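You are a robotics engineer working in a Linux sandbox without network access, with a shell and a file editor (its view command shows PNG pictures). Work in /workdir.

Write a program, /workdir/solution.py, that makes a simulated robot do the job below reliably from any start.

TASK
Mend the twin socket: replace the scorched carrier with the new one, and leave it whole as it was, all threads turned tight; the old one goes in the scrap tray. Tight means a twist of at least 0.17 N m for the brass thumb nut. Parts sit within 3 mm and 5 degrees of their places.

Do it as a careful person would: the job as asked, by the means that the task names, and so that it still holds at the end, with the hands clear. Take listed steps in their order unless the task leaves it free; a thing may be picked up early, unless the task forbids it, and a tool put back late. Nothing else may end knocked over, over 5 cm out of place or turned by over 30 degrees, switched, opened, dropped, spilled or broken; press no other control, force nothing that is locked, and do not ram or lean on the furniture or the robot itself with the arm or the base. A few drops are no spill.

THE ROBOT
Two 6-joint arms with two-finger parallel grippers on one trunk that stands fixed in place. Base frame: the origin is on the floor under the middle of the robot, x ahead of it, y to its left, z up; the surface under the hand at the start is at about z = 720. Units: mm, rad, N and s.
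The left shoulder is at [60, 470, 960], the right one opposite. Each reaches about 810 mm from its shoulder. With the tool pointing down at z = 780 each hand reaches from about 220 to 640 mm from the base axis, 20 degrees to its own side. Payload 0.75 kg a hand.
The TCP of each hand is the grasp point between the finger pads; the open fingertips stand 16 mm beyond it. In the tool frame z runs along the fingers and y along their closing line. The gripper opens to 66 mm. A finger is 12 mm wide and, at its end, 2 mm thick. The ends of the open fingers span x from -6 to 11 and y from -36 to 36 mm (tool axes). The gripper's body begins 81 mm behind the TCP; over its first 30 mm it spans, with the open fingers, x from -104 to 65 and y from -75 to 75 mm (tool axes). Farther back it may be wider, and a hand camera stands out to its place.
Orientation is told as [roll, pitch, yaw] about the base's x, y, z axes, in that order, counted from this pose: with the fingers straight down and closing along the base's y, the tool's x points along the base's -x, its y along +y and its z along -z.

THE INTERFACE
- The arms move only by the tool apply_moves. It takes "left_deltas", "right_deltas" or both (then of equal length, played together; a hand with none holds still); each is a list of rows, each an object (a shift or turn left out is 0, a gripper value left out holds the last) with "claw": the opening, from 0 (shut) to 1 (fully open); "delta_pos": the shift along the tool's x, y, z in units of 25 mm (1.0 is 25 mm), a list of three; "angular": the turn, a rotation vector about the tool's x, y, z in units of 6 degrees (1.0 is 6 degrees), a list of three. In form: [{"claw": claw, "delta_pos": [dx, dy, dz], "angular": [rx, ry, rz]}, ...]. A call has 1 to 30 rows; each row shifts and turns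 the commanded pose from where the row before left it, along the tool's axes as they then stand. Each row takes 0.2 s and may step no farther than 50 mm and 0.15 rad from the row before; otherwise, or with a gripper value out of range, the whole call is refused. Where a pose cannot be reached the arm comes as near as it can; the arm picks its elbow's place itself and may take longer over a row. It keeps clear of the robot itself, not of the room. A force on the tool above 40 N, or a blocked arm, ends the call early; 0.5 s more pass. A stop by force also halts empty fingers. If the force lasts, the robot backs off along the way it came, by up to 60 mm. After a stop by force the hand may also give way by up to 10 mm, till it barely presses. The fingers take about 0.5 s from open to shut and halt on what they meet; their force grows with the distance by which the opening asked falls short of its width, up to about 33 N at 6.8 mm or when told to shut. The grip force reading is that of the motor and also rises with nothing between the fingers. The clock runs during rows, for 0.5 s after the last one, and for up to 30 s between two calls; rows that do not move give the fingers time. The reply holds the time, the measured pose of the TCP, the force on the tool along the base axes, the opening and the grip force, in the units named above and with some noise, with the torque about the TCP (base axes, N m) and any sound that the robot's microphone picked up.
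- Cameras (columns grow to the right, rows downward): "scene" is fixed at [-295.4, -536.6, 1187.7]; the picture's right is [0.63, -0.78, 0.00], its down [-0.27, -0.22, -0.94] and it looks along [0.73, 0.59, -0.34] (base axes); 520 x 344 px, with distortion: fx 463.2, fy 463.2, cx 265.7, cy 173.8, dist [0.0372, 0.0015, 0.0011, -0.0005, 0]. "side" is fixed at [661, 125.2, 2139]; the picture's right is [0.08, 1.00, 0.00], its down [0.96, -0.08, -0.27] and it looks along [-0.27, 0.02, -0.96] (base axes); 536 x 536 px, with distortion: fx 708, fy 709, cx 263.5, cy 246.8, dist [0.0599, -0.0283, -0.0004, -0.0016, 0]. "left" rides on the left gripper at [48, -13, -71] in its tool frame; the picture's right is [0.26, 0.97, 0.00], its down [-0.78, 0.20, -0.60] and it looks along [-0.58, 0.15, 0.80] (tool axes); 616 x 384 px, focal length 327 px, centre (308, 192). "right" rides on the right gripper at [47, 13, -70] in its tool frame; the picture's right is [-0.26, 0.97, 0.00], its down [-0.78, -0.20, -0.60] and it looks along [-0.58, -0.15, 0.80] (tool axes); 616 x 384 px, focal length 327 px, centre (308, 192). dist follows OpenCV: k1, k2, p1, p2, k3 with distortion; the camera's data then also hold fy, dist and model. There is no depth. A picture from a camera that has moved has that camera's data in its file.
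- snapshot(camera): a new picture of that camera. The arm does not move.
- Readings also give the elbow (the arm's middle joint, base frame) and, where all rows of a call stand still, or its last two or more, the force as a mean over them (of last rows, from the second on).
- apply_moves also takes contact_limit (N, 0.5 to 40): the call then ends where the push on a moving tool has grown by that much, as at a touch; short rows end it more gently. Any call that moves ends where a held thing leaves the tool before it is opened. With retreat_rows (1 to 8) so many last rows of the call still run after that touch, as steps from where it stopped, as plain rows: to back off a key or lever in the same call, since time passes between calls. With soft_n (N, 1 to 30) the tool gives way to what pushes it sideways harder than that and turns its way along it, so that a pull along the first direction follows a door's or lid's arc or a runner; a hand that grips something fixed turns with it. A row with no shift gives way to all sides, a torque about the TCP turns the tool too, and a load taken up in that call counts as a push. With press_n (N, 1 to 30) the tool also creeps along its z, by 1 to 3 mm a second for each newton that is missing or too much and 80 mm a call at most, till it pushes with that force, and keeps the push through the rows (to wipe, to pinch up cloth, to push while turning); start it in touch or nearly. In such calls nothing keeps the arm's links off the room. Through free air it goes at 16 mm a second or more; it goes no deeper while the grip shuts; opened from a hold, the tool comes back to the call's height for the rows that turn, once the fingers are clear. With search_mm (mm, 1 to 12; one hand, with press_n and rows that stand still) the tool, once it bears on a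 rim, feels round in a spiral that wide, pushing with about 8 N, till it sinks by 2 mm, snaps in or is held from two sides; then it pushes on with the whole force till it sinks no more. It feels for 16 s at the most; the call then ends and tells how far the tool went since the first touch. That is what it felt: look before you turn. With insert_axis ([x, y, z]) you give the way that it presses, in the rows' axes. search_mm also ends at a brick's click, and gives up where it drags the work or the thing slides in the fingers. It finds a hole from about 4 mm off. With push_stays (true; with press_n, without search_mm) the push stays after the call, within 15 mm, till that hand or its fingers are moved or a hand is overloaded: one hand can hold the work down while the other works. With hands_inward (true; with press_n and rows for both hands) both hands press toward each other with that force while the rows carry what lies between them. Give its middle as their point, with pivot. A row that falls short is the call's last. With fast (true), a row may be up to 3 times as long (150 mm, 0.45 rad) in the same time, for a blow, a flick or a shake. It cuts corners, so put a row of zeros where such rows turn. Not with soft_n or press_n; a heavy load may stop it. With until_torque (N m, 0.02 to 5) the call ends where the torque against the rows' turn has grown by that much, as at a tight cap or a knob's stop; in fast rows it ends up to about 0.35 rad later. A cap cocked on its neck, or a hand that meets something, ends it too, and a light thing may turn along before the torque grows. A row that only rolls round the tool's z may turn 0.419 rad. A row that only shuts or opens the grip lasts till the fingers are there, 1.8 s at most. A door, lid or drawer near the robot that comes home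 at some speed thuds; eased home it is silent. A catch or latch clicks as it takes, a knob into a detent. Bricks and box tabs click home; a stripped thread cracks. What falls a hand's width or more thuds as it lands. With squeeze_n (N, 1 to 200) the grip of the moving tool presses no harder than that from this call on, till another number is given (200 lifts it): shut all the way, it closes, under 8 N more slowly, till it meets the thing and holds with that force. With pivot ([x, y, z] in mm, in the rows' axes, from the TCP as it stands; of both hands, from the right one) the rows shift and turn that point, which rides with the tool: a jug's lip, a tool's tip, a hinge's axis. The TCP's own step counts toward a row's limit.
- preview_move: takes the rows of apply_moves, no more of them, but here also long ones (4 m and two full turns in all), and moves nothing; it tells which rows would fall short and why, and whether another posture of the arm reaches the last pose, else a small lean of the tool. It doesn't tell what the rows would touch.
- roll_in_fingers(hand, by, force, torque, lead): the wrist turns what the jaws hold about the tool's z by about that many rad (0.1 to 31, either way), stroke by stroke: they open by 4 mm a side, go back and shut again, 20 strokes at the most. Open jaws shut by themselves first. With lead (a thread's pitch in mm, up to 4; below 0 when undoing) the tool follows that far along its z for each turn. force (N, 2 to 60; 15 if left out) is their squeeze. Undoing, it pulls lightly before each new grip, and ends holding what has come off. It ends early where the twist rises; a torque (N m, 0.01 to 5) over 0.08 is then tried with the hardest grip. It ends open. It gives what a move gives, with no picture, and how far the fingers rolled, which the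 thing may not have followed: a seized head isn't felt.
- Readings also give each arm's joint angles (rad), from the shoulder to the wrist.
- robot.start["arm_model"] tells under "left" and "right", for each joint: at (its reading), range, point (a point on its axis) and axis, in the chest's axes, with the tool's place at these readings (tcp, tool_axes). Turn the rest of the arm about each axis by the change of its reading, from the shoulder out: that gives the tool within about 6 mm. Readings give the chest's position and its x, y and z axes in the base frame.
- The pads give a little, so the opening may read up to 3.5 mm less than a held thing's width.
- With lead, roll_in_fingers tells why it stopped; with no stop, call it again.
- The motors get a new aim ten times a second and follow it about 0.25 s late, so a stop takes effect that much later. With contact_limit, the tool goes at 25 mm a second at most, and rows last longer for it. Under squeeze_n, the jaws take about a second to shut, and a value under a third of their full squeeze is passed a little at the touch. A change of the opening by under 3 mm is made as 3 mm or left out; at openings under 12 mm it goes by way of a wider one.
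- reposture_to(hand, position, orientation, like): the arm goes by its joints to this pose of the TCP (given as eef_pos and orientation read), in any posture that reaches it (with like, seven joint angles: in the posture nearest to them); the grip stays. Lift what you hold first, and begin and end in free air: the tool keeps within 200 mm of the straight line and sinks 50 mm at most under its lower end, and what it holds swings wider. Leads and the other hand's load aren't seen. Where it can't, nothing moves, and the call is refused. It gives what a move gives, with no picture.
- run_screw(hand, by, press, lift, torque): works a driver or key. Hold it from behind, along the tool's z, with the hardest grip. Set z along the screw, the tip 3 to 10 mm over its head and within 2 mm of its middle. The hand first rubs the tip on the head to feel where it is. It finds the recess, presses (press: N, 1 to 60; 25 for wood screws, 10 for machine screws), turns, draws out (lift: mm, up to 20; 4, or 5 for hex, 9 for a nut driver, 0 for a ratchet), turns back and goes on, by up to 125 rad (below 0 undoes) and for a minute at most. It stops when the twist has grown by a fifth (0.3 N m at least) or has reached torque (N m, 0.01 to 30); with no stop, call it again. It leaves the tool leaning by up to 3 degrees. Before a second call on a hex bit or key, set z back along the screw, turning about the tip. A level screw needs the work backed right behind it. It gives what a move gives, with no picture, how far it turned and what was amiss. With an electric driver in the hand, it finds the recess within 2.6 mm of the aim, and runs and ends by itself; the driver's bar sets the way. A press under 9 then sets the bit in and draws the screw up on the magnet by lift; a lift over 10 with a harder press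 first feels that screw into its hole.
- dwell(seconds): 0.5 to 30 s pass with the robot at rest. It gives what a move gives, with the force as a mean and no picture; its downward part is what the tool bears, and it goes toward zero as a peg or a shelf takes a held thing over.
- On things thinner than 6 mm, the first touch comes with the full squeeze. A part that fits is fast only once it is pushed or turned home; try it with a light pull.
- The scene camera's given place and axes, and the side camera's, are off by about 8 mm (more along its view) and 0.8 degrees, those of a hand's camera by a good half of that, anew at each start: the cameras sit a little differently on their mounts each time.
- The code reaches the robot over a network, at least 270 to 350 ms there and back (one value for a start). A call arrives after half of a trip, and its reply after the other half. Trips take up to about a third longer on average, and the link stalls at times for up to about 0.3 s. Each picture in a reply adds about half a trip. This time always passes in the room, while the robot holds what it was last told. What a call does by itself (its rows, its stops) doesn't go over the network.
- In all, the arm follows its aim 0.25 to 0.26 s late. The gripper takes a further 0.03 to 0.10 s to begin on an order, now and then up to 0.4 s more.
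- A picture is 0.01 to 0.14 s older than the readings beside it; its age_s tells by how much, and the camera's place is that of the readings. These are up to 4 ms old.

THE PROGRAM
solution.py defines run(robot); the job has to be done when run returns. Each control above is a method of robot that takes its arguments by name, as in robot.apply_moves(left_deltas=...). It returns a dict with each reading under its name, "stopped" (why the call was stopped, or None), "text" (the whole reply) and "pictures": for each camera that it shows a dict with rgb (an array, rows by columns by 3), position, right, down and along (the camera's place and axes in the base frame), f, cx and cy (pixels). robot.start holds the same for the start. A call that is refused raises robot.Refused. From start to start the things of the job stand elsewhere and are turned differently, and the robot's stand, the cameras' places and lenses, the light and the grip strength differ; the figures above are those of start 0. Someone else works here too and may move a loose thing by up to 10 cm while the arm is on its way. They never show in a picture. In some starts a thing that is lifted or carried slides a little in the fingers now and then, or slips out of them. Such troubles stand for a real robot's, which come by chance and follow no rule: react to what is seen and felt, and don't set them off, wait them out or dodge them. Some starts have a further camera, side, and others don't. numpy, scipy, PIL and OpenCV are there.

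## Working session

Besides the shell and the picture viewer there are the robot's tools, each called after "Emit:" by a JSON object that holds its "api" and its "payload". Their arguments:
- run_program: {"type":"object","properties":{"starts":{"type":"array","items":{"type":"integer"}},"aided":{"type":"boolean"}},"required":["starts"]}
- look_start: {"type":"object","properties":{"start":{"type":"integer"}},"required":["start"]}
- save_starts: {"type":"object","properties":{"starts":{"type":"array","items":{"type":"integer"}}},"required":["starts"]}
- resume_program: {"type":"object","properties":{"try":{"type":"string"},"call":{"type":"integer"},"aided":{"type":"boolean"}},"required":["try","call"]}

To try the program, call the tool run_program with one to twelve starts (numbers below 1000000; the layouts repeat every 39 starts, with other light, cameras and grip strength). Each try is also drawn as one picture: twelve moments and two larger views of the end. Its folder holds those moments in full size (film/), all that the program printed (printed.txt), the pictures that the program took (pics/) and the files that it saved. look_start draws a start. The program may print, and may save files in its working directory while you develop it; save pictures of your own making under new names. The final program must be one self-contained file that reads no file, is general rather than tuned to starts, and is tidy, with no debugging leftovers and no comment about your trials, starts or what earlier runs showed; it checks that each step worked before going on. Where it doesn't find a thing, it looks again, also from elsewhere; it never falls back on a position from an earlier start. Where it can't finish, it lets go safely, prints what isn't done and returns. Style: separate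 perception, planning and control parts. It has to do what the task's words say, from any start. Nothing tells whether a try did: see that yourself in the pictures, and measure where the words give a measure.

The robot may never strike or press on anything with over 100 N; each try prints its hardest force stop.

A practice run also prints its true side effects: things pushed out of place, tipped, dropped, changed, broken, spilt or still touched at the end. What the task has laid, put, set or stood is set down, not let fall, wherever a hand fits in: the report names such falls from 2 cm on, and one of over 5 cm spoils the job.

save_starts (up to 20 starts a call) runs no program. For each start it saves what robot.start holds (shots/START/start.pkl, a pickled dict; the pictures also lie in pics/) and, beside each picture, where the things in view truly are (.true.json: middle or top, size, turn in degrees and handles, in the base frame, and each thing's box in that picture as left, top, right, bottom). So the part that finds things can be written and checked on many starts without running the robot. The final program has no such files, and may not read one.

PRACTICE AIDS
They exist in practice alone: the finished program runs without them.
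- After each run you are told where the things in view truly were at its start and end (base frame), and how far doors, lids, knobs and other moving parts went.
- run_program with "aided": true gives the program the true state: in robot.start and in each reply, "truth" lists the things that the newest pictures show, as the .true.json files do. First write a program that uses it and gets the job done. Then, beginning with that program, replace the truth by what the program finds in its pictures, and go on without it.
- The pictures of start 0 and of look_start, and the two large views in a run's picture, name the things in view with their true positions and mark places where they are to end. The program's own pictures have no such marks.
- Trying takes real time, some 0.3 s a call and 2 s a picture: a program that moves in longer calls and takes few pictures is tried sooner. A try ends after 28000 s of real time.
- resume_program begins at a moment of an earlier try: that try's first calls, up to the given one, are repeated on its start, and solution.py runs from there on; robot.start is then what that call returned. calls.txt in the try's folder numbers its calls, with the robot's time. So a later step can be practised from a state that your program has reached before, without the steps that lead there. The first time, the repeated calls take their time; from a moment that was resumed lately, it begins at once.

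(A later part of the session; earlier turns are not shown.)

```bash
cd /workdir && cat src/p2_scene*
```

```text
# ======================================================================================
# Perception: the parts, and where they are
# ======================================================================================

CORNERS = list(itertools.product((-1, 1), (-1, 1)))
STUD_X, STUD_HEIGHT = 60., 54.
SLOT_Y, SLOT_FLOOR = 9.5, 8.
GUIDE_HEIGHT = 6.
TRAY_FLOOR = 4.

# Kinds of surface in the table map; STRANGE is whatever does not look like bare table, and SHADE is plain brightness.
REDDISH, WHITISH, BRASSY, GREENISH, STRANGE, SHADE = range(6)


class Part:
    """A thing of the job, with its origin at the middle of its underside and x along its length.

    local is its pose in its parent, which is another part, an arm, or None for the table.
    marks tell how it shows in the table map: kind of surface, outer size, inner size and weight.
    It is gripped across its width, with the fingertips at tip_height above its underside, and
    it comes clear of its seat when lifted by depth. On its way in it may catch at the heights
    in rims, and it is home when it reads less than slack too high. If it hides its seat when
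    held, the seat is looked at from so far aside.
    The hand may have one of the turns and leans; the jaws can turn a loose part by one of the skews.
    """
    marks = ()
    tilt = .15
    blur = spread(.1, .15, .08, .08)
    shows_well = True
    tip_height, opening, squeeze, depth = 4., 66., 20., GUIDE_HEIGHT
    rims, slack, aside = [GUIDE_HEIGHT], 1.8, 0.
    turns, leans, skews = np.radians([0, 180]), np.radians([-10, 0, 8, 16, 23, 30]), [0.]
    easy_lean = .35
    attitudes, attitude = [None], None

    def __init__(self, name, parent=None, position=(0, 0, 0)):
        self.name, self.parent = name, parent
        self.seat = pose(position)
        self.local = None if parent is None else self.seat
        self.failed_grasps = []

    @property
    def T(self):
        return self.local if self.parent is None else self.parent.T @ self.local

    @property
    def root(self):
        return self.parent.root if isinstance(self.parent, Part) else self

    @property
    def height(self):
        return self.size[2]

    @property
    def loose(self):
        """Whether it lies by itself on the table and is broad enough to be turned or dragged there."""
        return self.parent is None and self.T[2, 3] < TABLE + 10

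    @property
    def held_well(self):
        """Whether the fingers that hold it still reach at least half as far down it as they should."""
        return apply(inverse(self.local), UP * FINGERTIP)[2] < (self.tip_height + self.size[2]) / 2

    def corners(self, T):
        """The corners of its underside when it is at T."""
        return apply(T, np.c_[CORNERS, np.zeros(4)] * self.size / 2)

    def lie(self, attitude):
        """Only a small part has more than one attitude."""


class SmallPart(Part):
    """A brass part, which may lie tipped over after a fall.

    Its attitude is then the number of quarter turns about the line along which it must be gripped
    to be turned back, and its axes, size and grasps are those of the body as it lies.
    """
    attitudes, frame, crosswise = [None, 1, 2], np.eye(4), 0.
    loose = False

    def lie(self, attitude):
        kind, before = type(self), self.frame
        for name in ('frame', 'size', 'shapes', 'marks', 'tip_height', 'opening', 'turns', 'leans', 'easy_lean'):
            setattr(self, name, getattr(kind, name))
        if attitude is not None:
            R = turn(Y * attitude * np.pi / 2) @ turn(UP * self.crosswise)
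            self.size = np.abs(R) @ kind.size
            self.frame = pose((UP * self.size[2] - R @ UP * kind.size[2]) / 2, R)
            self.shapes, self.marks = moved(kind.shapes, self.frame), outlined(BRASSY, *np.maximum(self.size[:2], 12))
            self.tip_height, self.opening = max(self.size[2] / 2 - 4, 1.5), min(self.size[1] + 14, Part.opening)
            self.turns, self.leans, self.easy_lean = Part.turns if attitude == 1 else kind.turns, np.radians([0, 20, 40, -48]), .6
        self.attitude, self.local = attitude, self.local @ before @ inverse(self.frame)


def outlined(kind, length, width):
    return [(kind, (length, width), (0, 0), 1.), (kind, (length + 36, width + 36), (length + 14, width + 14), -.8)]


class Block(Part):
    size = (200., 100., 20.)
    height = size[2] + STUD_HEIGHT + 4
    marks = [(REDDISH, (200, 100), (165, 70), 1.), (WHITISH, (150, 56), (0, 0), .5), (REDDISH, (236, 136), (214, 114), -1.)]
    shapes = ([Box(size=size, rounding=4.5, channel=RED, step=5.)]
              + [Ring((side * 88.3, 0, 20), radius=2.8, channel=DARK, sunk=True) for side in (-1, 1)]
              + [Box((x * 29.6, y * 23.1, 20), size=(19.5, 2.6, GUIDE_HEIGHT), rounding=.8, channel=WHITE) for x, y in CORNERS]
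              + [Box((side * 38, 0, 20), size=(2.6, 31, GUIDE_HEIGHT), rounding=.8, channel=WHITE) for side in (-1, 1)]
              + [Cylinder((side * STUD_X, 0, 20), radius=3., height=STUD_HEIGHT) for side in (-1, 1)])


class Cover(Part):
    size = (152., 58., 40.)
    marks = outlined(WHITISH, 152, 58)
    tip_height, squeeze, depth = 20., 25., STUD_HEIGHT
    rims, slack, aside = [STUD_HEIGHT, 24., 10.], 4.5, 85.
    shapes = ([Box(size=(152.2, 58.3, 40), rounding=6., channel=WHITE, step=4.)]
              + [Ring((x * 23, y * SLOT_Y, 30.8), radius=2.6, channel=DARK, sunk=True, step=1.5) for x, y in CORNERS])


class Nut(SmallPart):
    size = (24., 24., 12.)
    marks = outlined(BRASSY, 20, 20)
    tip_height, opening, squeeze, depth = 3.8, 36., 33., 8.
    rims, slack = [depth], 4.4
    turns, leans, easy_lean = np.radians(np.arange(0, 360, 45)), np.radians([0, 16, 30]), .12
    shapes = [Cylinder((0, 0, 2.3), radius=12.15, height=8.8, channel=METAL, step=2.),
              Ring((0, 0, 11.1), radius=3.1, channel=METAL, sunk=True, step=1.5),
              Cylinder((0, 0, -1.7), radius=6.75, height=4., channel=METAL, step=2., faint=True),
              Ring(pose((0, 0, -1.7), FINGERS_DOWN), radius=3.1, channel=METAL, sunk=True, step=1.5)]


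class Bar(SmallPart):
    size, crosswise = (58., 8., 20.), np.pi / 2
    marks = outlined(BRASSY, 58, 12)
    tip_height, opening, depth = 11.5, 14.5, 9.
    rims = [depth]
    shapes = ([Box(size=size, rounding=1.5, channel=METAL, step=2.)]
              + [Ring((side * 22.8, 0, 20), radius=2.3, channel=DARK, sunk=True, step=1.) for side in (-1, 1)]
              + [Ring((0, 0, 20.3), radius=2.6, channel=METAL, sunk=True, step=1.5)])


class NewCarrier(Part):
    size = (72., 42., 17.)
    marks = outlined(WHITISH, 72, 42)
    tilt, aside, skews = 7., 45., np.radians([0, -35, -20, 20, 35])
    shapes = ([Box(size=size, rounding=1.3, channel=WHITE, step=2.5)]
              + [Line(a=(-30, s * SLOT_Y + y * 4.8, 17), b=(30, s * SLOT_Y + y * 4.8, 17), out=-y * Y,
                      channel=LIGHT, sunk=True, step=2.5) for s, y in CORNERS]
              + [Line(a=(x * 30, s * SLOT_Y - 4, 17), b=(x * 30, s * SLOT_Y + 4, 17), out=-x * X,
                      channel=LIGHT, sunk=True, step=1.5) for s, x in CORNERS])


class OldCarrier(Part):
    size, skews = NewCarrier.size, NewCarrier.skews
    marks = outlined(STRANGE, 72, 42)
    shows_well = False
    shapes = [Box(size=size, rounding=.4, channel=YELLOW, step=2.5)]


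class Tray(Part):
    size = (140., 110., 28.)
    marks = outlined(REDDISH, 134, 104) + [(WHITISH, (134, 104), (0, 0), -1.)]
    blur = spread(3, 4, 3, 2)
    seats = [level(UP * TRAY_FLOOR, yaw) for yaw in np.radians(range(0, 360, 30))]
    shapes = [Box(size=size, rounding=2., channel=RED, step=6., solid=False)]


class Eye:
    """A hand camera: how it sits on the tool, and how far the tool's true pose is from its reading."""

    def __init__(self, picture, tool_read, width):
        view = View(picture)
        self.stated_mount = inverse(view.stated) @ tool_read
        self.mount = self.fit_mount(view, width)
        self.local = np.eye(4)
        self.last_read = tool_read

    def fit_mount(self, view, width):
        """The tool's pose in the camera, from the outline of the fingers."""
        lines = []
        for side in (-1, 1):
            for a, b, out, step in (((8.18, 3.26, 14), (13.93, 14.97, -14), (1, 1, 0), 1.),
                                    ((6, -.13, 17.08), (-2, .02, 16.42), (0, -.3, 1), .6),
                                    ((-3.1, .21, 14), (-12.96, 2.87, -14), (-1, -1, 0), 1.)):
                a, b, out = np.array([a + Y * width / 2, b + Y * width / 2, out]) * [1, side, 1]
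                lines.append(Line(a=a, b=b, out=out, channel=DARK, step=step))
        fit = locate(view, moved(lines, self.stated_mount), np.eye(4), spread(4.5, 4.5, .25, .25), swell=.3)
        return fit.T @ self.stated_mount if fit.good else self.stated_mount

    def true(self, read):
        return pose(read[:3, 3] + self.local[:3, 3], self.local[:3, :3] @ read[:3, :3])

    def as_read(self, T):
        """The readings for one true pose or for an array of them."""
        read = np.array(T)
        read[..., :3, 3] -= self.local[:3, 3]
        read[..., :3, :3] = self.local[:3, :3].T @ read[..., :3, :3]
        return read

    def view(self, picture, width):
        view = View(picture)
        for side, piece in itertools.product((-1, 1), FINGER_PIECES):
            view.mask(apply(self.mount, (np.array(piece) + Y * width / 2) * [1, side, 1]))
        view.eye, view.tool_read = self, view.stated @ self.stated_mount
        return view


class TableMap:
    """What some views show at a height, which may differ from cell to cell, as a grid over x and y."""
    CELL = 3.
    POINTS = np.stack(np.meshgrid(np.arange(120, 700, CELL), np.arange(-480, 680, CELL), indexing='ij'), -1)

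    def __init__(self, views, height):
        points = np.dstack([self.POINTS, np.broadcast_to(height, self.POINTS.shape[:2])])
        total, weights = 0, 1e-12
        for view in views:
            local = apply(inverse(view.camera), points)
            uv = view.project(local).astype(np.float32)
            steepness = (view.camera[2, 3] - height) / norm(local)
            weight = view.sees(uv) * (local[..., 2] > 0) * (steepness > .5) * steepness ** 16
            colours = cv2.remap(cv2.GaussianBlur(view.rgb, (0, 0), 1.), uv[..., 0], uv[..., 1], cv2.INTER_LINEAR)
            total = total + self.surfaces(colours, colours[weight > 0]) * weight[..., None]
            weights = weights + weight
        self.kinds = (total / weights[..., None]).astype(np.float32)
        self.seen = weights > 1e-9

    @staticmethod
    def surfaces(colours, seen):
        grey = seen[(np.ptp(seen, axis=1) < .25 * seen.max(1)) & (seen.max(1) > 35)]
        r, g, b = np.moveaxis((colours + 6) / (np.median(grey, axis=0) + 6 if len(grey) else 110), -1, 0)
        warm, yellow, least = (r - g) / (r + g), (g - b) / (g + b), np.minimum(np.minimum(r, g), b)
        reddish = np.clip((warm - .08) / .08, 0, 1) * np.clip((.4 - yellow) / .1, 0, 1)
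        whitish = np.clip((least - 1.2) / .3, 0, 1)
        brassy = np.clip((yellow - .2) / .12, 0, 1) * np.clip((.2 - warm) / .05, 0, 1)
        greenish = np.clip((-warm - .04) / .04, 0, 1)
        strange = np.maximum(np.clip((np.hypot(warm, yellow) - .05) / .05, 0, 1), np.clip((least - 1.4) / .3, 0, 1))
        return np.dstack([reddish, whitish, brassy, greenish, strange, colours.mean(-1)])

    @classmethod
    def cells(cls, points):
        """The indices of the cells under the points."""
        index = np.clip(np.round((points[..., :2] - cls.POINTS[0, 0]) / cls.CELL), 0, np.array(cls.POINTS.shape[:2]) - 1)
        return tuple(np.moveaxis(index.astype(np.int32), -1, 0))

    @classmethod
    def distances(cls, region):
        """How far each cell is from a region."""
        return np.minimum(cv2.distanceTransform(np.uint8(region == 0), cv2.DIST_L2, 3), 1e3) * cls.CELL

    @classmethod
    def covered(cls, part, T, margin):
        """The cells under a part at the pose T."""
        local = (cls.POINTS - T[:2, 3]) @ T[:2, :2]
        return (np.abs(local) < np.array(part.size[:2]) / 2 + margin).all(-1)

    @classmethod
    def stamp(cls, size, yaw, radius):
        """A rectangle turned by yaw, as a square patch of cells."""
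        steps = np.arange(-int(radius / cls.CELL) - 1, int(radius / cls.CELL) + 2) * cls.CELL
        local = np.stack(np.meshgrid(steps, steps, indexing='ij'), -1) @ turn(UP * yaw)[:2, :2]
        return np.clip((np.array(size) / 2 - np.abs(local)).min(-1) / cls.CELL + .5, 0, 1) * (size[0] > 0)

    def near_edge(self, inside, span):
        """The x at which the table ends toward the robot, going by its shade, from an x that lies on it and over a span of y."""
        x, y = self.POINTS[:, 0, 0], self.POINTS[0, :, 1]
        plain = self.seen & (self.kinds[..., STRANGE] < .5) & (y > min(span)) & (y < max(span))
        shades = np.array([np.median(row[keep]) if keep.sum() > 20 else 0 for row, keep in zip(self.kinds[..., SHADE], plain)])
        table = np.median(shades[np.abs(x - inside - 30) < 30])
        return max(x[(x < inside) & (np.abs(shades - table) >= .2 * table)], default=x[0])

    def candidates(self, part, others, where):
        """The cells and yaws at which the map looks most like the part, and how much; others are known things."""
        kinds = self.kinds.copy()
        for other in others:
            covered = self.covered(other, other.T, 6)
            kinds[covered, STRANGE] *= 1 - kinds[covered][:, [REDDISH, WHITISH]].max(1)
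            kinds[covered, other.marks[0][0]] = 0
        yaws, scores = np.radians(np.arange(0, 180, 6)), []
        for yaw in yaws:
            score = 0
            for kind, outer, inner, weight in part.marks:
                ring = self.stamp(outer, yaw, norm(outer) / 2) - self.stamp(inner, yaw, norm(outer) / 2)
                score = score + cv2.filter2D(kinds[..., kind], -1, ring * weight / ring.sum(), borderType=cv2.BORDER_CONSTANT)
            scores.append(score)
        best, found = np.max(scores, axis=0) * where, []
        while len(found) < 4 and best.max() > .15:
            cell = np.unravel_index(best.argmax(), best.shape)
            found.append((cell, yaws[np.argmax(scores, axis=0)[cell]], best[cell]))
            best[norm(self.POINTS - self.POINTS[cell]) < max(20, part.size[1] / 2)] = 0
        return found


class Scene:
    """The parts and the two eyes. One Kalman filter holds the eyes' errors and the poses on the table."""

    def __init__(self, eyes):
        top = Block.size[2]
        self.block, self.tray, self.new = Block('socket'), Tray('scrap tray'), NewCarrier('new carrier')
        self.old = OldCarrier('scorched carrier', self.block, UP * top)
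        self.cover = Cover('cover', self.block, UP * top)
        self.bars = [Bar('contact bar', self.old, (0, side * SLOT_Y, SLOT_FLOOR)) for side in (-1, 1)]
        self.nuts = [Nut('thumb nut', self.block, (side * STUD_X, 0, top + Cover.size[2])) for side in (-1, 1)]
        self.parts = [self.block, self.tray, self.new, self.old, self.cover] + self.bars + self.nuts
        self.bodies = list(eyes) + self.parts
        self.doubt = np.zeros((6 * len(self.bodies),) * 2)
        for eye in eyes:
            self.loosen(eye, spread(3, 4, 2.5, 3.5))

    def slot(self, body):
        index = 6 * self.bodies.index(body)
        return slice(index, index + 6)

    def loosen(self, body, doubt):
        self.doubt[self.slot(body), self.slot(body)] += doubt

    def lay(self, part, T, doubt):
        """Notes that a part lies on the table at T."""
        part.parent, part.local = None, T
        self.doubt[self.slot(part)], self.doubt[:, self.slot(part)] = 0, 0
        self.loosen(part, doubt)

    def known(self):
        return [part for part in self.parts if part.root.local is not None]

    def standing(self):
        return [part for part in self.known() if part.parent is None]

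    def family(self, part):
        """A part and all that rides on it."""
        return [part] + [member for child in self.parts if child.parent is part for member in self.family(child)]

    def model(self, part):
        shapes = list(part.shapes)
        for child in self.parts:
            if child.parent is part:
                own = moved(self.model(child), child.local)
                for shape in own[:0 if child.shows_well else len(child.shapes)]:
                    shape.channel = None
                shapes += own
        return shapes

    def blockers(self, view, part):
        """The shapes of all other parts, in the camera's frame."""
        family, camera = self.family(part), inverse(view.camera)
        return [shape for other in self.known() if other not in family
                for shape in moved([shape for shape in other.shapes if shape.solid], camera @ other.T)]

    def account_for_travel(self, view):
        """An eye's error changes with the arm's posture."""
        way = gap(view.eye.last_read, view.tool_read)
        far, turned = min(norm(way[:3]), 300), min(norm(way[3:]), 2)
        view.eye.last_read = view.tool_read
        shift, tilt = .1 + .008 * far + 1.2 * turned, .04 + .0015 * far + .3 * turned
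        self.loosen(view.eye, spread(shift, shift, tilt, tilt))

    def sensitivity(self, view, part):
        """How the part's pose in the camera, in the part's axes, follows from the filter's state."""
        H, R = np.zeros((6, len(self.doubt))), np.kron(np.eye(2), part.T[:3, :3].T)
        lever = np.eye(6)
        lever[:3, 3:] = np.cross(part.T[:3, 3] - view.eye.true(view.tool_read)[:3, 3], np.eye(3))
        H[:, self.slot(part)], H[:, self.slot(view.eye)] = R, -R @ lever
        return H

    def absorb(self, view, part, fit):
        H = self.sensitivity(view, part)
        expected = H @ self.doubt @ H.T + part.blur
        gain = self.doubt @ H.T @ np.linalg.inv(np.eye(6) + fit.info @ expected)
        step = gain @ (fit.info @ offset(inverse(view.camera) @ part.T, fit.T) + fit.pull)
        self.doubt -= gain @ fit.info @ H @ self.doubt
        self.doubt = (self.doubt + self.doubt.T) / 2
        for body in self.bodies:
            if body.local is not None and getattr(body, 'parent', None) is None:
                body.local = stepped(body.local, step[self.slot(body)])

    def track(self, view, part):
        """Fits a part on the table, with all that rides on it, where it is expected; tells whether it is there."""
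        self.account_for_travel(view)
        H = self.sensitivity(view, part)
        doubt = 2 * H @ self.doubt @ H.T + spread(.5, .5, .25, .25) + part.blur
        model, expected, blockers = self.model(part), inverse(view.camera) @ part.T, self.blockers(view, part)
        fit = locate(view, model, expected, doubt, blockers)
        if fit.share < .7:
            wider = locate(view, model, expected, doubt + spread(15, 0, 0, 8), blockers)
            if wider.good and wider.share > max(.6, fit.share + .1):
                self.loosen(part, spread(30, 0, 0, 15))
                fit = wider
        if fit.good:
            self.absorb(view, part, fit)
        return fit.good

    def measure(self, view, part, doubt):
        """Fits a part that rides on another or in a hand; tells whether it is there."""
        fit = locate(view, self.model(part), inverse(view.camera) @ part.T, doubt, self.blockers(view, part))
        if fit.good:
            part.local = inverse(part.parent.T) @ view.camera @ fit.T
        return fit.good

    def spots(self, views, part, where, dropped):
        """The level poses at which the views of one eye show something like the part: weight, pose and the best view of it."""
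        family, model, floor = self.family(part), self.model(part), np.full(where.shape, TABLE)
        others = [other for other in self.known() if other not in family and other.root.parent is None]
        for other in others if dropped else ():
            top = other.T[2, 3] + (TRAY_FLOOR if other is self.tray else other.size[2])
            floor = np.maximum(floor, top * TableMap.covered(other, other.T, 0))
        for cell, yaw, likeness in TableMap(views, floor + .8 * part.size[2]).candidates(part, others, where):
            if part.local is not None and np.cos(yaw - yaw_of(part.T)) < 0:
                yaw += np.pi
            T = level(np.r_[TableMap.POINTS[cell], floor[cell]], yaw)
            yield .5 + likeness, T, max(views, key=lambda view: len(Outline(view, model, inverse(view.camera) @ T).points)
                                        / norm(gap(T, view.camera)[:3]))

    def choose(self, part, spots, dropped):
        """Lays a part in the attitude and at the one of the spots() where it fits best; tells whether it fits anywhere."""
        found, before = [], part.attitude
        for attitude in part.attitudes:
            part.lie(attitude)
            for weight, spot, view in spots():
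                height, tilt = (4 + .2 * abs(spot[2, 3] - TABLE), 11) if dropped else (.2 + part.tilt / 2, part.tilt)
                doubt = spread(7, 6 + height / 2, max(3, tilt), 5 if max(part.size) > 30 else 20)
                fit = locate(view, self.model(part), inverse(view.camera) @ spot, doubt, self.blockers(view, part))
                T = view.camera @ fit.T
                if fit.good and fit.share > .55 and np.degrees(np.arccos(min(T[2, 2], 1))) < 12 + 1.5 * tilt:
                    T = level(np.r_[T[:2, 3], spot[2, 3] + part.tilt / 2], yaw_of(T))
                    found.append((weight * (fit.score - .2 * fit.count), attitude, view, fit, T, spread(100, height, tilt, 30)))
        part.lie(before)
        if found:
            _, attitude, view, fit, T, doubt = max(found, key=lambda option: option[0])
            part.lie(attitude)
            self.lay(part, T, doubt)
            self.account_for_travel(view)
            self.absorb(view, part, fit)
        return bool(found)

    def search(self, views, part, where, dropped=False):
        """Looks for a part in those cells of the table; a dropped one may lie on others. Tells whether it was found."""
        by_eye = [[view for view in views if view.eye is eye] for eye in {view.eye: None for view in views}]
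        return self.choose(part, lambda: [spot for own in by_eye for spot in self.spots(own, part, where, dropped)], dropped)

    def identify(self, view, part):
        """Makes out, in a close view, which way up a small part lies."""
        spots = [(1., level(part.T[:3, 3], yaw_of(part.T) + quarter * np.pi / 2), view) for quarter in range(4)]
        return self.choose(part, lambda: spots, dropped=True)
```

```bash
cd /workdir && cat src/p3_planning*
```

```text
# ======================================================================================
# Planning
# ======================================================================================

LONGEST_REACH, NUT_REACH = 594., 582.
OUT_OF_REACH = 1e3

# The robot keeps these balls on its hands (centre and radius) off the edge of its stand (x and z).
HAND_BALLS = np.array([(8, 39, -44, 32), (8, -39, -44, 32), (0, 42, -88, 43), (0, -42, -88, 43), (-86, 0, -113, 36), (48, 0, -84, 24)])
STAND_EDGE = np.array([170., 829.])

# Points on the gripper's body and on its camera.
HAND_BODY = np.array(list(itertools.product((-104, -62, -20, 22, 65), (-75, -38, 0, 38, 75), (-81,))) + [(48, 0, -52), (70, 0, -66)])


def rolled(T, angle):
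    """The tool pose T after the last joint has turned on by the angle."""
    return T @ level((0, 0, 0), -angle)


def at_height(T, height):
    return shifted(T, UP * (height - T[2, 3]))


class Kinematics:
    """The six moving joints of an arm, in terms of the poses that the robot reads."""
    JOINTS = [0, 1, 3, 4, 5, 6]

    def __init__(self, start, side):
        model, chest = start['arm_model'][side], pose(start['chest position'], nearest_turn(np.array(start['chest axes']).T))
        self.zero = np.array(model['at'])[self.JOINTS]
        self.points = apply(chest, model['point'])[self.JOINTS]
        self.axes = unit(np.array(model['axis']) @ chest[:3, :3].T)[self.JOINTS]
        self.tool = chest @ pose(model['tcp'], nearest_turn(np.array(model['tool_axes']).T))
        self.shoulder, elbow, wrist = self.points[[1, 2, 4]]
        self.length, self.hand_length = norm(elbow - self.shoulder) + norm(wrist - elbow), norm(self.tool[:3, 3] - wrist)

    def forward(self, joints):
        """The tool's pose, and how it follows each joint."""
        T, points, axes = np.eye(4), [], []
        for point, axis, angle in zip(self.points, self.axes, joints - self.zero):
            points.append(apply(T, point))
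            axes.append(T[:3, :3] @ axis)
            R = turn(axis * angle)
            T = T @ pose(point - R @ point, R)
        T = T @ self.tool
        return T, np.c_[np.cross(axes, T[:3, 3] - points), axes].T

    def solve(self, T, joints):
        """The joint angles for the pose T that are next to the given ones."""
        weights = np.repeat([1., 200.], 3)
        for _ in range(50):
            reached, J = self.forward(joints)
            miss, J = gap(reached, T) * weights, J * weights[:, None]
            if np.abs(miss).max() < 1e-3:
                break
            step = np.linalg.solve(J.T @ J + np.eye(6), J.T @ miss)
            joints = joints + step / max(1, np.abs(step).max() / .3)
        return joints

    def wrist(self, T):
        """The way from the shoulder to the wrist."""
        return T[..., :3, 3] - self.hand_length * T[..., :3, 2] - self.shoulder

    def reach(self, joints):
        """How far out the wrist is."""
        return norm(self.wrist(self.forward(joints)[0])[:2])

    def posture(self, T):
        """The wrist's distance from the shoulder, its bend and the hand's roll, for one pose or many."""
        wrist, fingers, closing = self.wrist(T), T[..., :3, 2], T[..., :3, 1]
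        slope = np.arccos(np.minimum(norm(wrist) / self.length, 1)) - np.arcsin(unit(wrist)[..., 2])
        forearm = unit(wrist * [1, 1, 0]) * np.cos(slope)[..., None] - UP * np.sin(slope)[..., None]
        hinge = np.cross(forearm, fingers)
        bend = np.arctan2((hinge * unit(np.cross(UP, wrist))).sum(-1), (forearm * fingers).sum(-1))
        return norm(wrist), bend, np.arctan2((np.cross(closing, hinge) * fingers).sum(-1), (hinge * closing).sum(-1))

    def within_reach(self, T):
        wrist = self.wrist(T)
        return shifted(T, -unit(wrist) * max(0, norm(wrist) - LONGEST_REACH - 5))

    def path(self, A, B, step):
        """Poses along the straight way from A to B that keep the hand's roll within its range."""
        first, last = self.posture(A)[2], self.posture(B)[2]
        way = gap(rolled(A, -first), rolled(B, -last))
        count = int(np.ceil(max(norm(way[:3]) / step, norm(way[3:]) / .09, abs(last - first) / .11, 1)))
        shares = np.arange(1, count + 1) / count
        if count > 1:
            shares = np.r_[.35 / count, shares[:-1], 1 - .3 / count, 1]
        return [self.within_reach(rolled(stepped(rolled(A, -first), way * share), first + (last - first) * share))
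                for share in shares]


def grasps(part):
    """The tool's possible poses in the part's frame, and what their leans cost."""
    poses, costs = [], []
    for yaw, lean in itertools.product(part.turns, part.leans):
        R = turn(UP * yaw) @ FINGERS_DOWN @ turn(Y * lean)
        grasp = pose(-R[:, 2] * (FINGERTIP - 6), R)
        poses.append(shifted(grasp, UP * (part.tip_height - apply(grasp, FINGER_PIECES[0])[:, 2].min())))
        costs.append((lean / part.easy_lean) ** 2 * (1 if lean > 0 else 3))
    return np.array(poses), np.array(costs)


def opening_for(part, grasp):
    """The fingers open no wider than they must, for the part may have close neighbours."""
    return min(part.opening, np.abs(grasp[:2, 1]) @ part.size[:2] + 14)


def touches(part):
    """The tool's poses in the part's frame with the shut fingertips on the middle of its top, and what their leans cost."""
    poses, costs = [], []
    for yaw, lean in itertools.product(np.radians(range(0, 360, 30)), np.radians([-45, -20, 0, 20, 35])):
        R = turn(UP * yaw) @ FINGERS_DOWN @ turn(Y * lean)
        tips = np.array(FINGER_PIECES[0]) @ R.T
        poses.append(pose(UP * part.size[2] - tips[tips[:, 2].argmin()], R))
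        costs.append((lean / .35) ** 2)
    return np.array(poses), np.array(costs)


def tips_up(part, hold):
    """Whether a fallen part comes nearer to upright when a hand that has this hold on it leans over the other way."""
    return hold[2, 2] > -.87 and (part.attitude == 2 or (part.attitude == 1 and hold[0, 2] < 0))


def hold_on_table(part):
    """The tool's pose in the frame of the part that it holds, with no more lean than the table leaves room for."""
    holds = [pose(rotation=turn(Y * angle)) @ inverse(part.local) for angle in np.radians(sorted(range(-40, 41, 2), key=abs))]
    return next((hold for hold in holds if apply(hold, HAND_BODY)[:, 2].min() > 8), holds[0])


def hand_points(opening):
    finger = np.vstack(FINGER_PIECES + [[(12, 13, -10), (-11, 13, -10)]]) + Y * opening / 2
    return np.vstack([HAND_BODY, finger, finger * [1, -1, 1]])


class Planner:
    """Chooses arms, grasps, places to put things down, and heights to travel at.

    An option is a cost, an arm and a grasp. clutter and unsure tell where the table is taken and where it may
    end; relief is the height that the body of a hand must keep above.
    """

    def __init__(self, scene, arms):
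        self.scene, self.arms = scene, arms
        self.clutter, self.unsure, self.relief = np.zeros((3, *TableMap.POINTS.shape[:2]), np.float32)
        self.distance = {arm: norm(TableMap.POINTS - arm.kinematics.shoulder[:2]) for arm in arms}
        self.range = np.minimum(*self.distance.values()) < 660

    def map_table(self, views):
        """Notes what is bare table: the seen, plain stretch between the things of the job. What stands beyond may be tall."""
        table, standing = TableMap(views, TABLE + 3), self.scene.standing()
        corners = np.vstack([part.corners(part.T)[:, :2] for part in standing])
        front, x = corners[:, 0].min(), TableMap.POINTS[..., 0]
        front = min(front - 15, table.near_edge(front, corners[:, 1]) + 20)
        hull = cv2.convexHull(np.stack(TableMap.cells(np.r_[corners, corners * [0, 1] + [front, 0]])[::-1], -1))
        beyond = TableMap.distances(cv2.fillConvexPoly(np.zeros(x.shape, np.uint8), hull, 1))
        strange = (cv2.blur(table.kinds[..., STRANGE], (3, 3)) > .5) & (x > front)
        strange |= (TableMap.distances(strange) < 15) & (table.kinds[..., SHADE] < .6 * np.median(table.kinds[beyond == 0, SHADE]))
        foreign = strange & (beyond > 15) & (TableMap.distances(table.kinds[..., GREENISH] > .5) > 9)
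        foreign &= ~np.any([TableMap.covered(part, part.T, 45) for part in standing], axis=0)
        tall = cv2.blur(np.float32(foreign), (9, 9)) > .3
        self.clutter = np.float32(strange | (x < max(front, STAND_EDGE[0] + 30)))
        self.unsure = np.float32(.3 * ~table.seen + np.minimum(beyond / 90, 2))
        self.relief = TABLE + 20 * (TableMap.distances(strange) < 20) + 300 * (TableMap.distances(tall) < 50)

    def avoid(self, part, T):
        self.clutter[TableMap.covered(part, T, 5)] = 1

    def strain(self, arm, tools, part, apart=()):
        """What it costs to have the tool at each of these poses, working on the part among the others."""
        read = arm.eye.as_read(tools)
        distance, bend, roll = arm.kinematics.posture(read)
        points, balls = (local @ np.swapaxes(T[..., :3, :3], -1, -2) + T[..., None, :3, 3]
                         for local, T in ((hand_points(part.opening), tools), (HAND_BALLS[:, :3], read)))
        room = np.minimum((norm(np.maximum(balls[..., ::2] - STAND_EDGE, 0)) - HAND_BALLS[:, 3]).min(-1),
                          (points[..., ::2] - STAND_EDGE).max(-1).min(-1) - 2)
        cost = sum(np.maximum(excess, 0) ** 2 for excess in ((distance - 520) / 30, (.7 - bend) / .2, (15 - room) / 4)) + .05 * roll ** 2
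        barred = (distance > LONGEST_REACH - 5) | (bend < .15) | (bend > 2.1) | (np.abs(roll) > 2.8) | (room < 0)
        if self.scene.block not in apart:
            body = points[..., :len(HAND_BODY), :]
            cost = cost + 30 * (body[..., 2] < self.relief[TableMap.cells(body)]).any(-1)
        for other in self.scene.standing():
            if other not in apart:
                local = np.abs(apply(inverse(other.T), points))
                cost = cost + 30 * (local < [other.size[0] / 2 + 8, other.size[1] / 2 + 8, other.height + 8]).all(-1).any(-1)
        return cost + OUT_OF_REACH * barred

    def options(self, part, onto=None, goals=()):
        """The options for holding a part, each with its cost for setting the part at the best of the goals."""
        poses, costs = grasps(part)
        options = []
        for arm in self.arms:
            strain = 0 if onto is None else self.strain(arm, np.array(goals)[:, None] @ poses, part, [part.root, onto.root]).min(0)
            options += [(cost, arm, grasp) for cost, grasp in zip(costs + strain, poses)]
        return sorted(options, key=lambda option: option[0])

    def grasp(self, part, options=None):
        """The best of the options when the cost of taking the part from where it is now is added."""
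        priced = []
        for (cost, arm, grasp), skew in itertools.product(options or self.options(part), part.skews if part.loose else [0.]):
            grasp = level((0, 0, 0), skew) @ grasp
            cost += 10 * abs(skew) + 5 * sum(np.allclose(grasp, failed) for failed in part.failed_grasps)
            priced.append((cost + self.strain(arm, part.T @ grasp, part, [part.root]), arm, grasp))
        return min(priced, key=lambda option: option[0])

    def drag(self, part):
        """For a part that no hand can grip where it lies: a cost, an arm, a touch on the part, and the way to drag it."""
        (poses, costs), holds, choices = touches(part), grasps(part)[0], []
        for yaw, length in itertools.product(np.radians(range(0, 360, 30)), (40, 70, 100)):
            shift = turn(UP * yaw) @ X * length
            goal = shifted(part.T, shift)
            later = min(100, *(self.strain(arm, goal @ holds, part, [part]).min() for arm in self.arms))
            crowding = 100 * self.taken(part)[TableMap.covered(part, goal, 8) & ~TableMap.covered(part, part.T, 8)].mean()
            for arm in self.arms:
                strain = costs + sum(self.strain(arm, T @ poses, part, [part]) for T in (part.T, goal))
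                choices.append((strain.min() + later + crowding + length / 10, arm, poses[strain.argmin()], shift))
        return min(choices, key=lambda choice: choice[0])

    def seat(self, arm, part, onto, seats):
        """Of equal seats for a held part, the one that suits the arm best."""
        tools = onto.T @ np.array(seats) @ inverse(part.local)
        return seats[self.strain(arm, tools, part, [onto.root]).argmin()]

    def taken(self, part):
        """The cells of the table that are not free for a part."""
        taken = self.clutter.copy()
        for other in self.scene.standing():
            taken[TableMap.covered(other, other.T, 12) & (other is not part)] = 1
        return taken

    def free_places(self, part, preference):
        """The places on the table that suit a part best, and their costs; preference is an added cost for each cell."""
        taken, places, costs = self.taken(part), [], []
        for turned in np.radians(np.arange(-180, 180, 30)):
            yaw, cost = yaw_of(part.T) + turned, preference + .1 * turned ** 2
            for grid, margin, weight in ((taken, 7, 1500), (taken, 18, 60), (taken, 40, 15), (self.unsure, 12, 50)):
                size = np.array(part.size[:2]) + 2 * margin + [0, 8]
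                stamp = TableMap.stamp(size, yaw, norm(size) / 2)
                cost = cost + weight * cv2.filter2D(grid, -1, stamp / stamp.sum(), borderType=cv2.BORDER_REPLICATE)
            cost, points = cost[::4, ::4].ravel(), TableMap.POINTS[::4, ::4].reshape(-1, 2)
            for cell in np.argsort(cost)[:400]:
                places.append(level(np.r_[points[cell], TABLE], yaw))
                costs.append(cost[cell])
        return np.array(places), np.array(costs)

    def parking(self, arm, part, onward=(), worth=OUT_OF_REACH):
        """A free place for a held part. It may cost so much more if one of the onward options can take the part from there.

        Without any, the stretch that both arms reach is rather kept free for what has to change hands.
        """
        def stretch(arm):
            return np.maximum((self.distance[arm] - 580) / 25, 0) ** 2

        onward = [option for option in onward if option[0] < min(onward[0][0] + 15, OUT_OF_REACH)]
        preference = stretch(arm) + norm(TableMap.POINTS - part.T[:2, 3]) / 250 + ((TableMap.POINTS[..., 0] - 340) / 70) ** 2
        if onward:
            preference += np.min([stretch(taker) for taker in {option[1] for option in onward}], axis=0).clip(0, worth)
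        else:
            preference += np.clip((620 + part.size[0] / 2 - np.maximum(*self.distance.values())) / 10, 0, 3 + part.size[0] / 20)
        places, costs = self.free_places(part, preference)
        strain = self.strain(arm, places @ hold_on_table(part), part)
        if strain.min() >= OUT_OF_REACH:
            raise DeadEnd(f'there is no place to put the {part.name} down')
        places, costs = places[strain < OUT_OF_REACH], (costs + strain)[strain < OUT_OF_REACH]
        if onward:
            later = np.min([cost + self.strain(taker, places @ grasp, part) for cost, taker, grasp in onward], axis=0)
            costs += (later - onward[0][0]).clip(0, worth)
        return places[costs.argmin()]

    def travel_height(self, arm, goal):
        """The tool's lowest height that takes the hand and its load over all on the way."""
        way = np.array([arm.T] + [arm.eye.true(T) for T in arm.kinematics.path(arm.read, arm.eye.as_read(goal), 20.)])
        radius, below, load = 55., FINGERTIP + 12, arm.held
        if load is not None:
            radius = max(radius, norm(np.array(load.size[:2])) / 2 + 15)
            below = max(-(way[:, 2, :3] @ load.corners(load.local).T).min(), FINGERTIP)
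        body = 15 - (way[:, 2, :3] @ HAND_BODY.T).min()
        height = TABLE + 15 + max(below, body)
        for other in self.scene.standing():
            outside = np.abs(apply(inverse(other.T), way[:, :3, 3])[:, :2]) - np.array(other.size[:2]) / 2
            for within, depth in ((radius, below), (170, body)):
                if norm(np.maximum(outside, 0)).min() < within:
                    height = max(height, other.T[2, 3] + other.height + depth)
        return height + 10

    def nut_arm(self, nut, shift=np.zeros(3)):
        """The arm that is nearest to a nut's stud, and its wrist's distance when it works there."""
        tool = shifted(self.scene.block.T @ nut.seat @ pose(UP * 45, FINGERS_DOWN), shift)
        return min(((arm, norm(arm.kinematics.wrist(arm.eye.as_read(tool)))) for arm in self.arms), key=lambda pair: pair[1])

    def socket_cost(self, shift):
        """What it costs to work on the socket once it has been slid by so much."""
        scene = self.scene
        short = max(self.nut_arm(nut, shift)[1] for nut in scene.nuts) - (NUT_REACH - 10)
        worst = max(self.options(part, scene.block, [shifted(part.T, shift)])[0][0]
                    for part in [scene.cover, scene.old] + scene.bars if part.root is scene.block)
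        return 10 * max(short, 0) + 5 * worst

    def socket_shift(self):
        """The slide, if any is called for, that best brings all of the socket within reach."""
        block = self.scene.block
        if self.socket_cost(np.zeros(3)) < 100:
            return np.zeros(3)
        taken = self.clutter + self.unsure >= 1
        for other in self.scene.standing():
            taken |= TableMap.covered(other, other.T, 10)
        taken &= ~TableMap.covered(block, block.T, 22)

        def cost(shift):
            return norm(shift) + self.socket_cost(shift) + .3 * taken[TableMap.covered(block, shifted(block.T, shift), 5)].sum()
        return min((turn(UP * yaw) @ X * length for yaw in np.radians(range(0, 360, 20)) for length in range(10, 130, 8)), key=cost)

    def beside(self, arm, tool, across):
        """The better of the two poses that lie so far to either side of a tool pose."""
        return min((shifted(tool, side * across) for side in (-1, 1)),
                   key=lambda T: self.strain(arm, T, arm.held) + .01 * norm(arm.kinematics.wrist(T)))

    def close_viewpoint(self, part):
        """An arm, and a tool pose from which its camera sees a part on the table closely and from the side."""
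        choices = []
        for arm, yaw in itertools.product(self.arms, (*part.turns, np.pi / 2, -np.pi / 2)):
            goal = on_table(part.T) @ level((0, 0, 0), yaw) @ pose((-35, 0, part.T[2, 3] - TABLE + 65), FINGERS_DOWN)
            choices.append((self.strain(arm, goal, part) + 8 * (yaw not in part.turns), arm, goal))
        cost, arm, goal = min(choices, key=lambda choice: choice[0])
        return arm, goal if cost < 30 else self.viewpoint(arm, part.T[:3, 3], 860)

    @staticmethod
    def viewpoint(arm, point, height):
        """A tool pose at that height from which the camera looks at the point."""
        way = (point - arm.kinematics.shoulder) * [1, 1, 0]
        position = arm.kinematics.shoulder * [1, 1, 0] + unit(way) * np.clip(norm(way) - 45, 170, 500) + UP * height
        return level(position, np.arctan2(way[1], way[0])) @ pose(rotation=FINGERS_DOWN)
```

```bash
cd /workdir && cat src/p4_control*
```

```text
# ======================================================================================
# Control
# ======================================================================================

FULL_OPENING = 66.
HARDEST_GRIP = 200.
JOINT_JERK = np.array([.8, 1.2, 1., 2.5, 2.5, 2.5]) * 1e-3


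class Link:
    """The robot and its latest readings."""

    def __init__(self, robot):
        self.robot, self.readings = robot, robot.start

    def call(self, control, **arguments):
        try:
            reply = getattr(self.robot, control)(**arguments)
        except self.robot.Refused as refusal:
            raise Trouble(f'a call was refused: {refusal}')
        if 'time_s' in reply:
            self.readings = reply
        return reply


class JointLag:
    """How far each joint's command must lead it to move it back (first row) or forth (second row).

    Friction holds a joint still between the two. The shoulder's lag grows with the arm's reach.
    """
    BASE = np.array([[-1.8, -2, -13, -3, -3, -2.5], [1.8, 7, .5, 3, 3, 2.5]]) * 1e-3
    PER_MM = np.array([[0, -88, 0, 0, 0, 0], [0, -24, 0, 0, 0, 0]]) * 1e-6
    GAIN = np.array([.1, .4, .3, .05, .15, 0])

    def __init__(self):
        self.learned = np.zeros((2, 6))

    def band(self, reach):
        """The middle and the half width of the band."""
        back, forth = self.BASE + self.PER_MM * reach + self.learned
        return (back + forth) / 2, np.maximum((forth - back) / 2, .0015)

    def learn(self, reach, ways, moved, lag):
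        """Only a joint that has come some way shows its lag."""
        middle, half = self.band(reach)
        surplus = np.clip(lag - middle - ways * half, -.012, .012)
        self.learned += np.array([ways < 0, ways > 0]) * (moved * ways > .012) * self.GAIN * surplus


class Arm:
    """Moves one arm. Goals are true poses; the eye turns them into the poses that the robot reads."""

    def __init__(self, link, side):
        self.link, self.side = link, side
        self.kinematics, self.lag = Kinematics(link.readings, side), JointLag()
        self.eye = Eye(link.readings['pictures'][side], self.read, self.width)
        self.command, self.staleness = self.read, np.inf
        self.held, self.gripping = None, False

    def reading(self, name):
        return self.link.readings[f'{self.side}_{name}']

    @property
    def read(self):
        return pose(self.reading('eef_pos'), Rotation.from_euler('xyz', self.reading('orientation')).as_matrix() @ FINGERS_DOWN)

    @property
    def T(self):
        return self.eye.true(self.read)

    @property
    def width(self):
        return self.reading('gripper_width')

    @property
    def twist(self):
        """The torque against a clockwise turn of the hand."""
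        return self.reading('moment')[2]

    @property
    def joints(self):
        return self.kinematics.solve(self.read, np.array(self.reading('joint angles'))[Kinematics.JOINTS])

    @property
    def at_ease(self):
        """The command that holds the hand where it is, without pushing."""
        joints = self.joints
        return self.kinematics.forward(joints + self.lag.band(self.kinematics.reach(joints))[0])[0]

    def look(self):
        return self.eye.view(self.link.call('snapshot', camera=self.side)['pictures'][self.side], self.width)

    def grip(self, opening, squeeze=HARDEST_GRIP):
        self.link.call('apply_moves', **{f'{self.side}_deltas': [{'claw': opening / FULL_OPENING}]}, squeeze_n=squeeze)
        self.gripping = opening == 0

    def renew_command(self, stale=0):
        """Commands outright the pose that the hand is in, for the sum of the steps strays a little with each call."""
        if self.staleness >= stale:
            command, self.staleness = self.at_ease, 0
            orientation = Rotation.from_matrix(command[:3, :3] @ FINGERS_DOWN).as_euler('xyz')
            try:
                self.link.call('reposture_to', hand=self.side, position=command[:3, 3].tolist(),
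                               orientation=orientation.tolist(), like=self.reading('joint angles'))
                self.command = command
            except Trouble:
                self.send([command])

    def send(self, commands, **options):
        """Plays commanded poses; tells whether they were ended by a stop that the options ask for."""
        rows = []
        for command in commands:
            step = offset(self.command, command)
            most = .41 if norm(step[:5]) < 1e-6 else .145
            count = int(np.ceil(max(norm(step[:3]) / 45, norm(step[3:]) / most, 1e-9)))
            for left in range(count, 0, -1):
                part = np.round(offset(self.command, command) / left, 9)
                rows.append({'delta_pos': (part[:3] / 25).tolist(), 'angular': (part[3:] / np.radians(6)).tolist()})
                self.command = nudged(self.command, part)
                self.staleness += norm(part[:3]) / 50
        for first in range(0, len(rows), 30):
            self.staleness += 1
            stopped = self.link.call('apply_moves', **{f'{self.side}_deltas': rows[first:first + 30]}, **options)['stopped']
            if stopped:
                self.command = self.read
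                self.renew_command()
                if not options:
                    raise Trouble(stopped)
                return True
        return False

    def drive(self, commands):
        """Plays commanded joint angles."""
        self.send([self.kinematics.forward(joints)[0] for joints in commands])

    def follow(self, postures, free=True):
        """Goes through joint postures, leading each joint by its lag; free is whether the hand touches nothing."""
        before = self.joints
        ways, last, commands = np.zeros(6), before.copy(), []
        for joints in postures:
            moves = np.abs(joints - last) > .002
            ways[moves], last[moves] = np.sign(joints - last)[moves], joints[moves]
            middle, half = self.lag.band(self.kinematics.reach(joints))
            commands.append(joints + middle + half * ways)
        self.drive(commands + commands[-1:])
        if free:
            after = self.joints
            self.lag.learn(self.kinematics.reach(after), ways, after - before, commands[-1] - after)

    def line(self, goal, step=25., free=True, push=0.):
        """Goes straight to the goal; to bear on something, it aims lower all the way by the push."""
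        self.renew_command(stale=9)
        postures = [self.joints]
        for T in self.kinematics.path(self.read, self.eye.as_read(goal), step):
            postures.append(self.kinematics.solve(shifted(T, -UP * push), postures[-1]))
        self.follow(postures[1:], free)

    def settle(self, goal, across=.7, upward=1.5, tilt=.02, yaw=.012, tries=5):
        """Works off what is left of the way to the goal, moving as few joints as will do."""
        weights, extra = 1 / np.array([across, across, upward, tilt, tilt, yaw]), np.zeros((2, 6))
        for _ in range(tries):
            self.renew_command(stale=4)
            miss, joints = gap(self.read, self.eye.as_read(goal)) * weights, self.joints
            if max(norm(miss[:2]), np.abs(miss[2:]).max()) < 1:
                return
            J, options = self.kinematics.forward(joints)[1] * weights[:, None], []
            for use in list(itertools.product((0, 1), repeat=6))[1:]:
                step = np.linalg.lstsq(J * use, miss, rcond=1e-9)[0] * use
                options.append((np.sum((J @ step - miss) ** 2) + np.sum((J * use * JOINT_JERK) ** 2), step))
            step = min(options, key=lambda option: option[0])[1]
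            step *= min(1, .03 / np.abs(step).max())
            middle, half = self.lag.band(self.kinematics.reach(joints))
            sides = np.array([step < 0, step > 0])
            self.drive([joints + step + middle + np.sign(step) * half + (extra * sides).sum(0)] * 3 + [joints + step + middle])
            extra += sides * .6 * np.clip(joints + step - self.joints, -.004, .004)

    def goto(self, goal, **tolerances):
        if norm(gap(self.T, goal) * [1, 1, 1, 100, 100, 100]) > 4:
            self.line(goal, 12.)
        self.settle(goal, **tolerances)

    def swung(self, T, by):
        """The joint angles after the shoulder alone has lifted the hand from the pose T."""
        joints = self.kinematics.solve(self.eye.as_read(T), self.joints)
        return joints + np.eye(6)[1] * by / self.kinematics.forward(joints)[1][2, 1]

    def poised(self, goal, height):
        """The pose from which a dip of that height ends at the goal."""
        return self.eye.true(self.kinematics.forward(self.swung(goal, height))[0])

    def dip(self, by):
        """Goes down by the shoulder alone, on an arc that no other joint's lag disturbs."""
        self.follow([self.swung(self.T, -way) for way in np.arange(1, 5) * by / 4], free=False)

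    def stir(self, centre, inner, outer, push=4.):
        """Bears lightly on what holds the hand up and moves it round the centre in a widening spiral."""
        joints = self.swung(at_height(centre, self.T[2, 3]), -push)
        middle, half = self.lag.band(self.kinematics.reach(joints))
        pushing, levers = joints + middle + half * [0, 1, .6, 0, 0, 0], norm(self.kinematics.forward(joints)[1][:2].T)
        commands = []
        for row, radius in enumerate(np.linspace(inner, outer, 20)):
            angle = row * 2 * np.pi / 6.5
            sideways, outward = (radius / levers[[0, 4]] + half[[0, 4]]) * [np.cos(angle), np.sin(angle)]
            commands.append(pushing + [sideways, 0, 0, 0, outward, sideways + .018 * np.sin(1.6 * angle)])
        self.drive(commands + [pushing])

    def rise(self, by, step=8., free=True):
        goal = shifted(self.T, UP * by)
        self.line(goal, step, free)
        if goal[2, 3] - self.T[2, 3] > 4:
            self.line(goal, step)

    def travel(self, goal, height):
        """Goes to the goal, crossing over at that height or more."""
        if height > self.T[2, 3] + 3:
            self.rise(height - self.T[2, 3], 20.)
        self.line(at_height(goal, max(goal[2, 3], height)), 30.)
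        if height > goal[2, 3] + 3:
            self.line(goal, 15.)

    def lower(self, goal, beyond, step=4.):
        """Goes down to a little beyond the goal unless something holds the hand up; returns its height over the goal."""
        aim = left = self.T[2, 3] - goal[2, 3]
        while aim > -beyond:
            aim = max(aim - step, -beyond)
            self.line(shifted(goal, UP * aim), 3., free=False)
            before, left = left, self.T[2, 3] - goal[2, 3]
            if left - aim > 2.5 and before - left < step / 2:
                break
        return left

    def roll(self, to, step=.4, **options):
        """Turns the last joint alone."""
        angle = to - self.kinematics.posture(self.command)[2]
        count = max(1, int(np.ceil(abs(angle) / step)))
        return self.send([rolled(self.command, angle * (index + 1) / count) for index in range(count)], **options)
```

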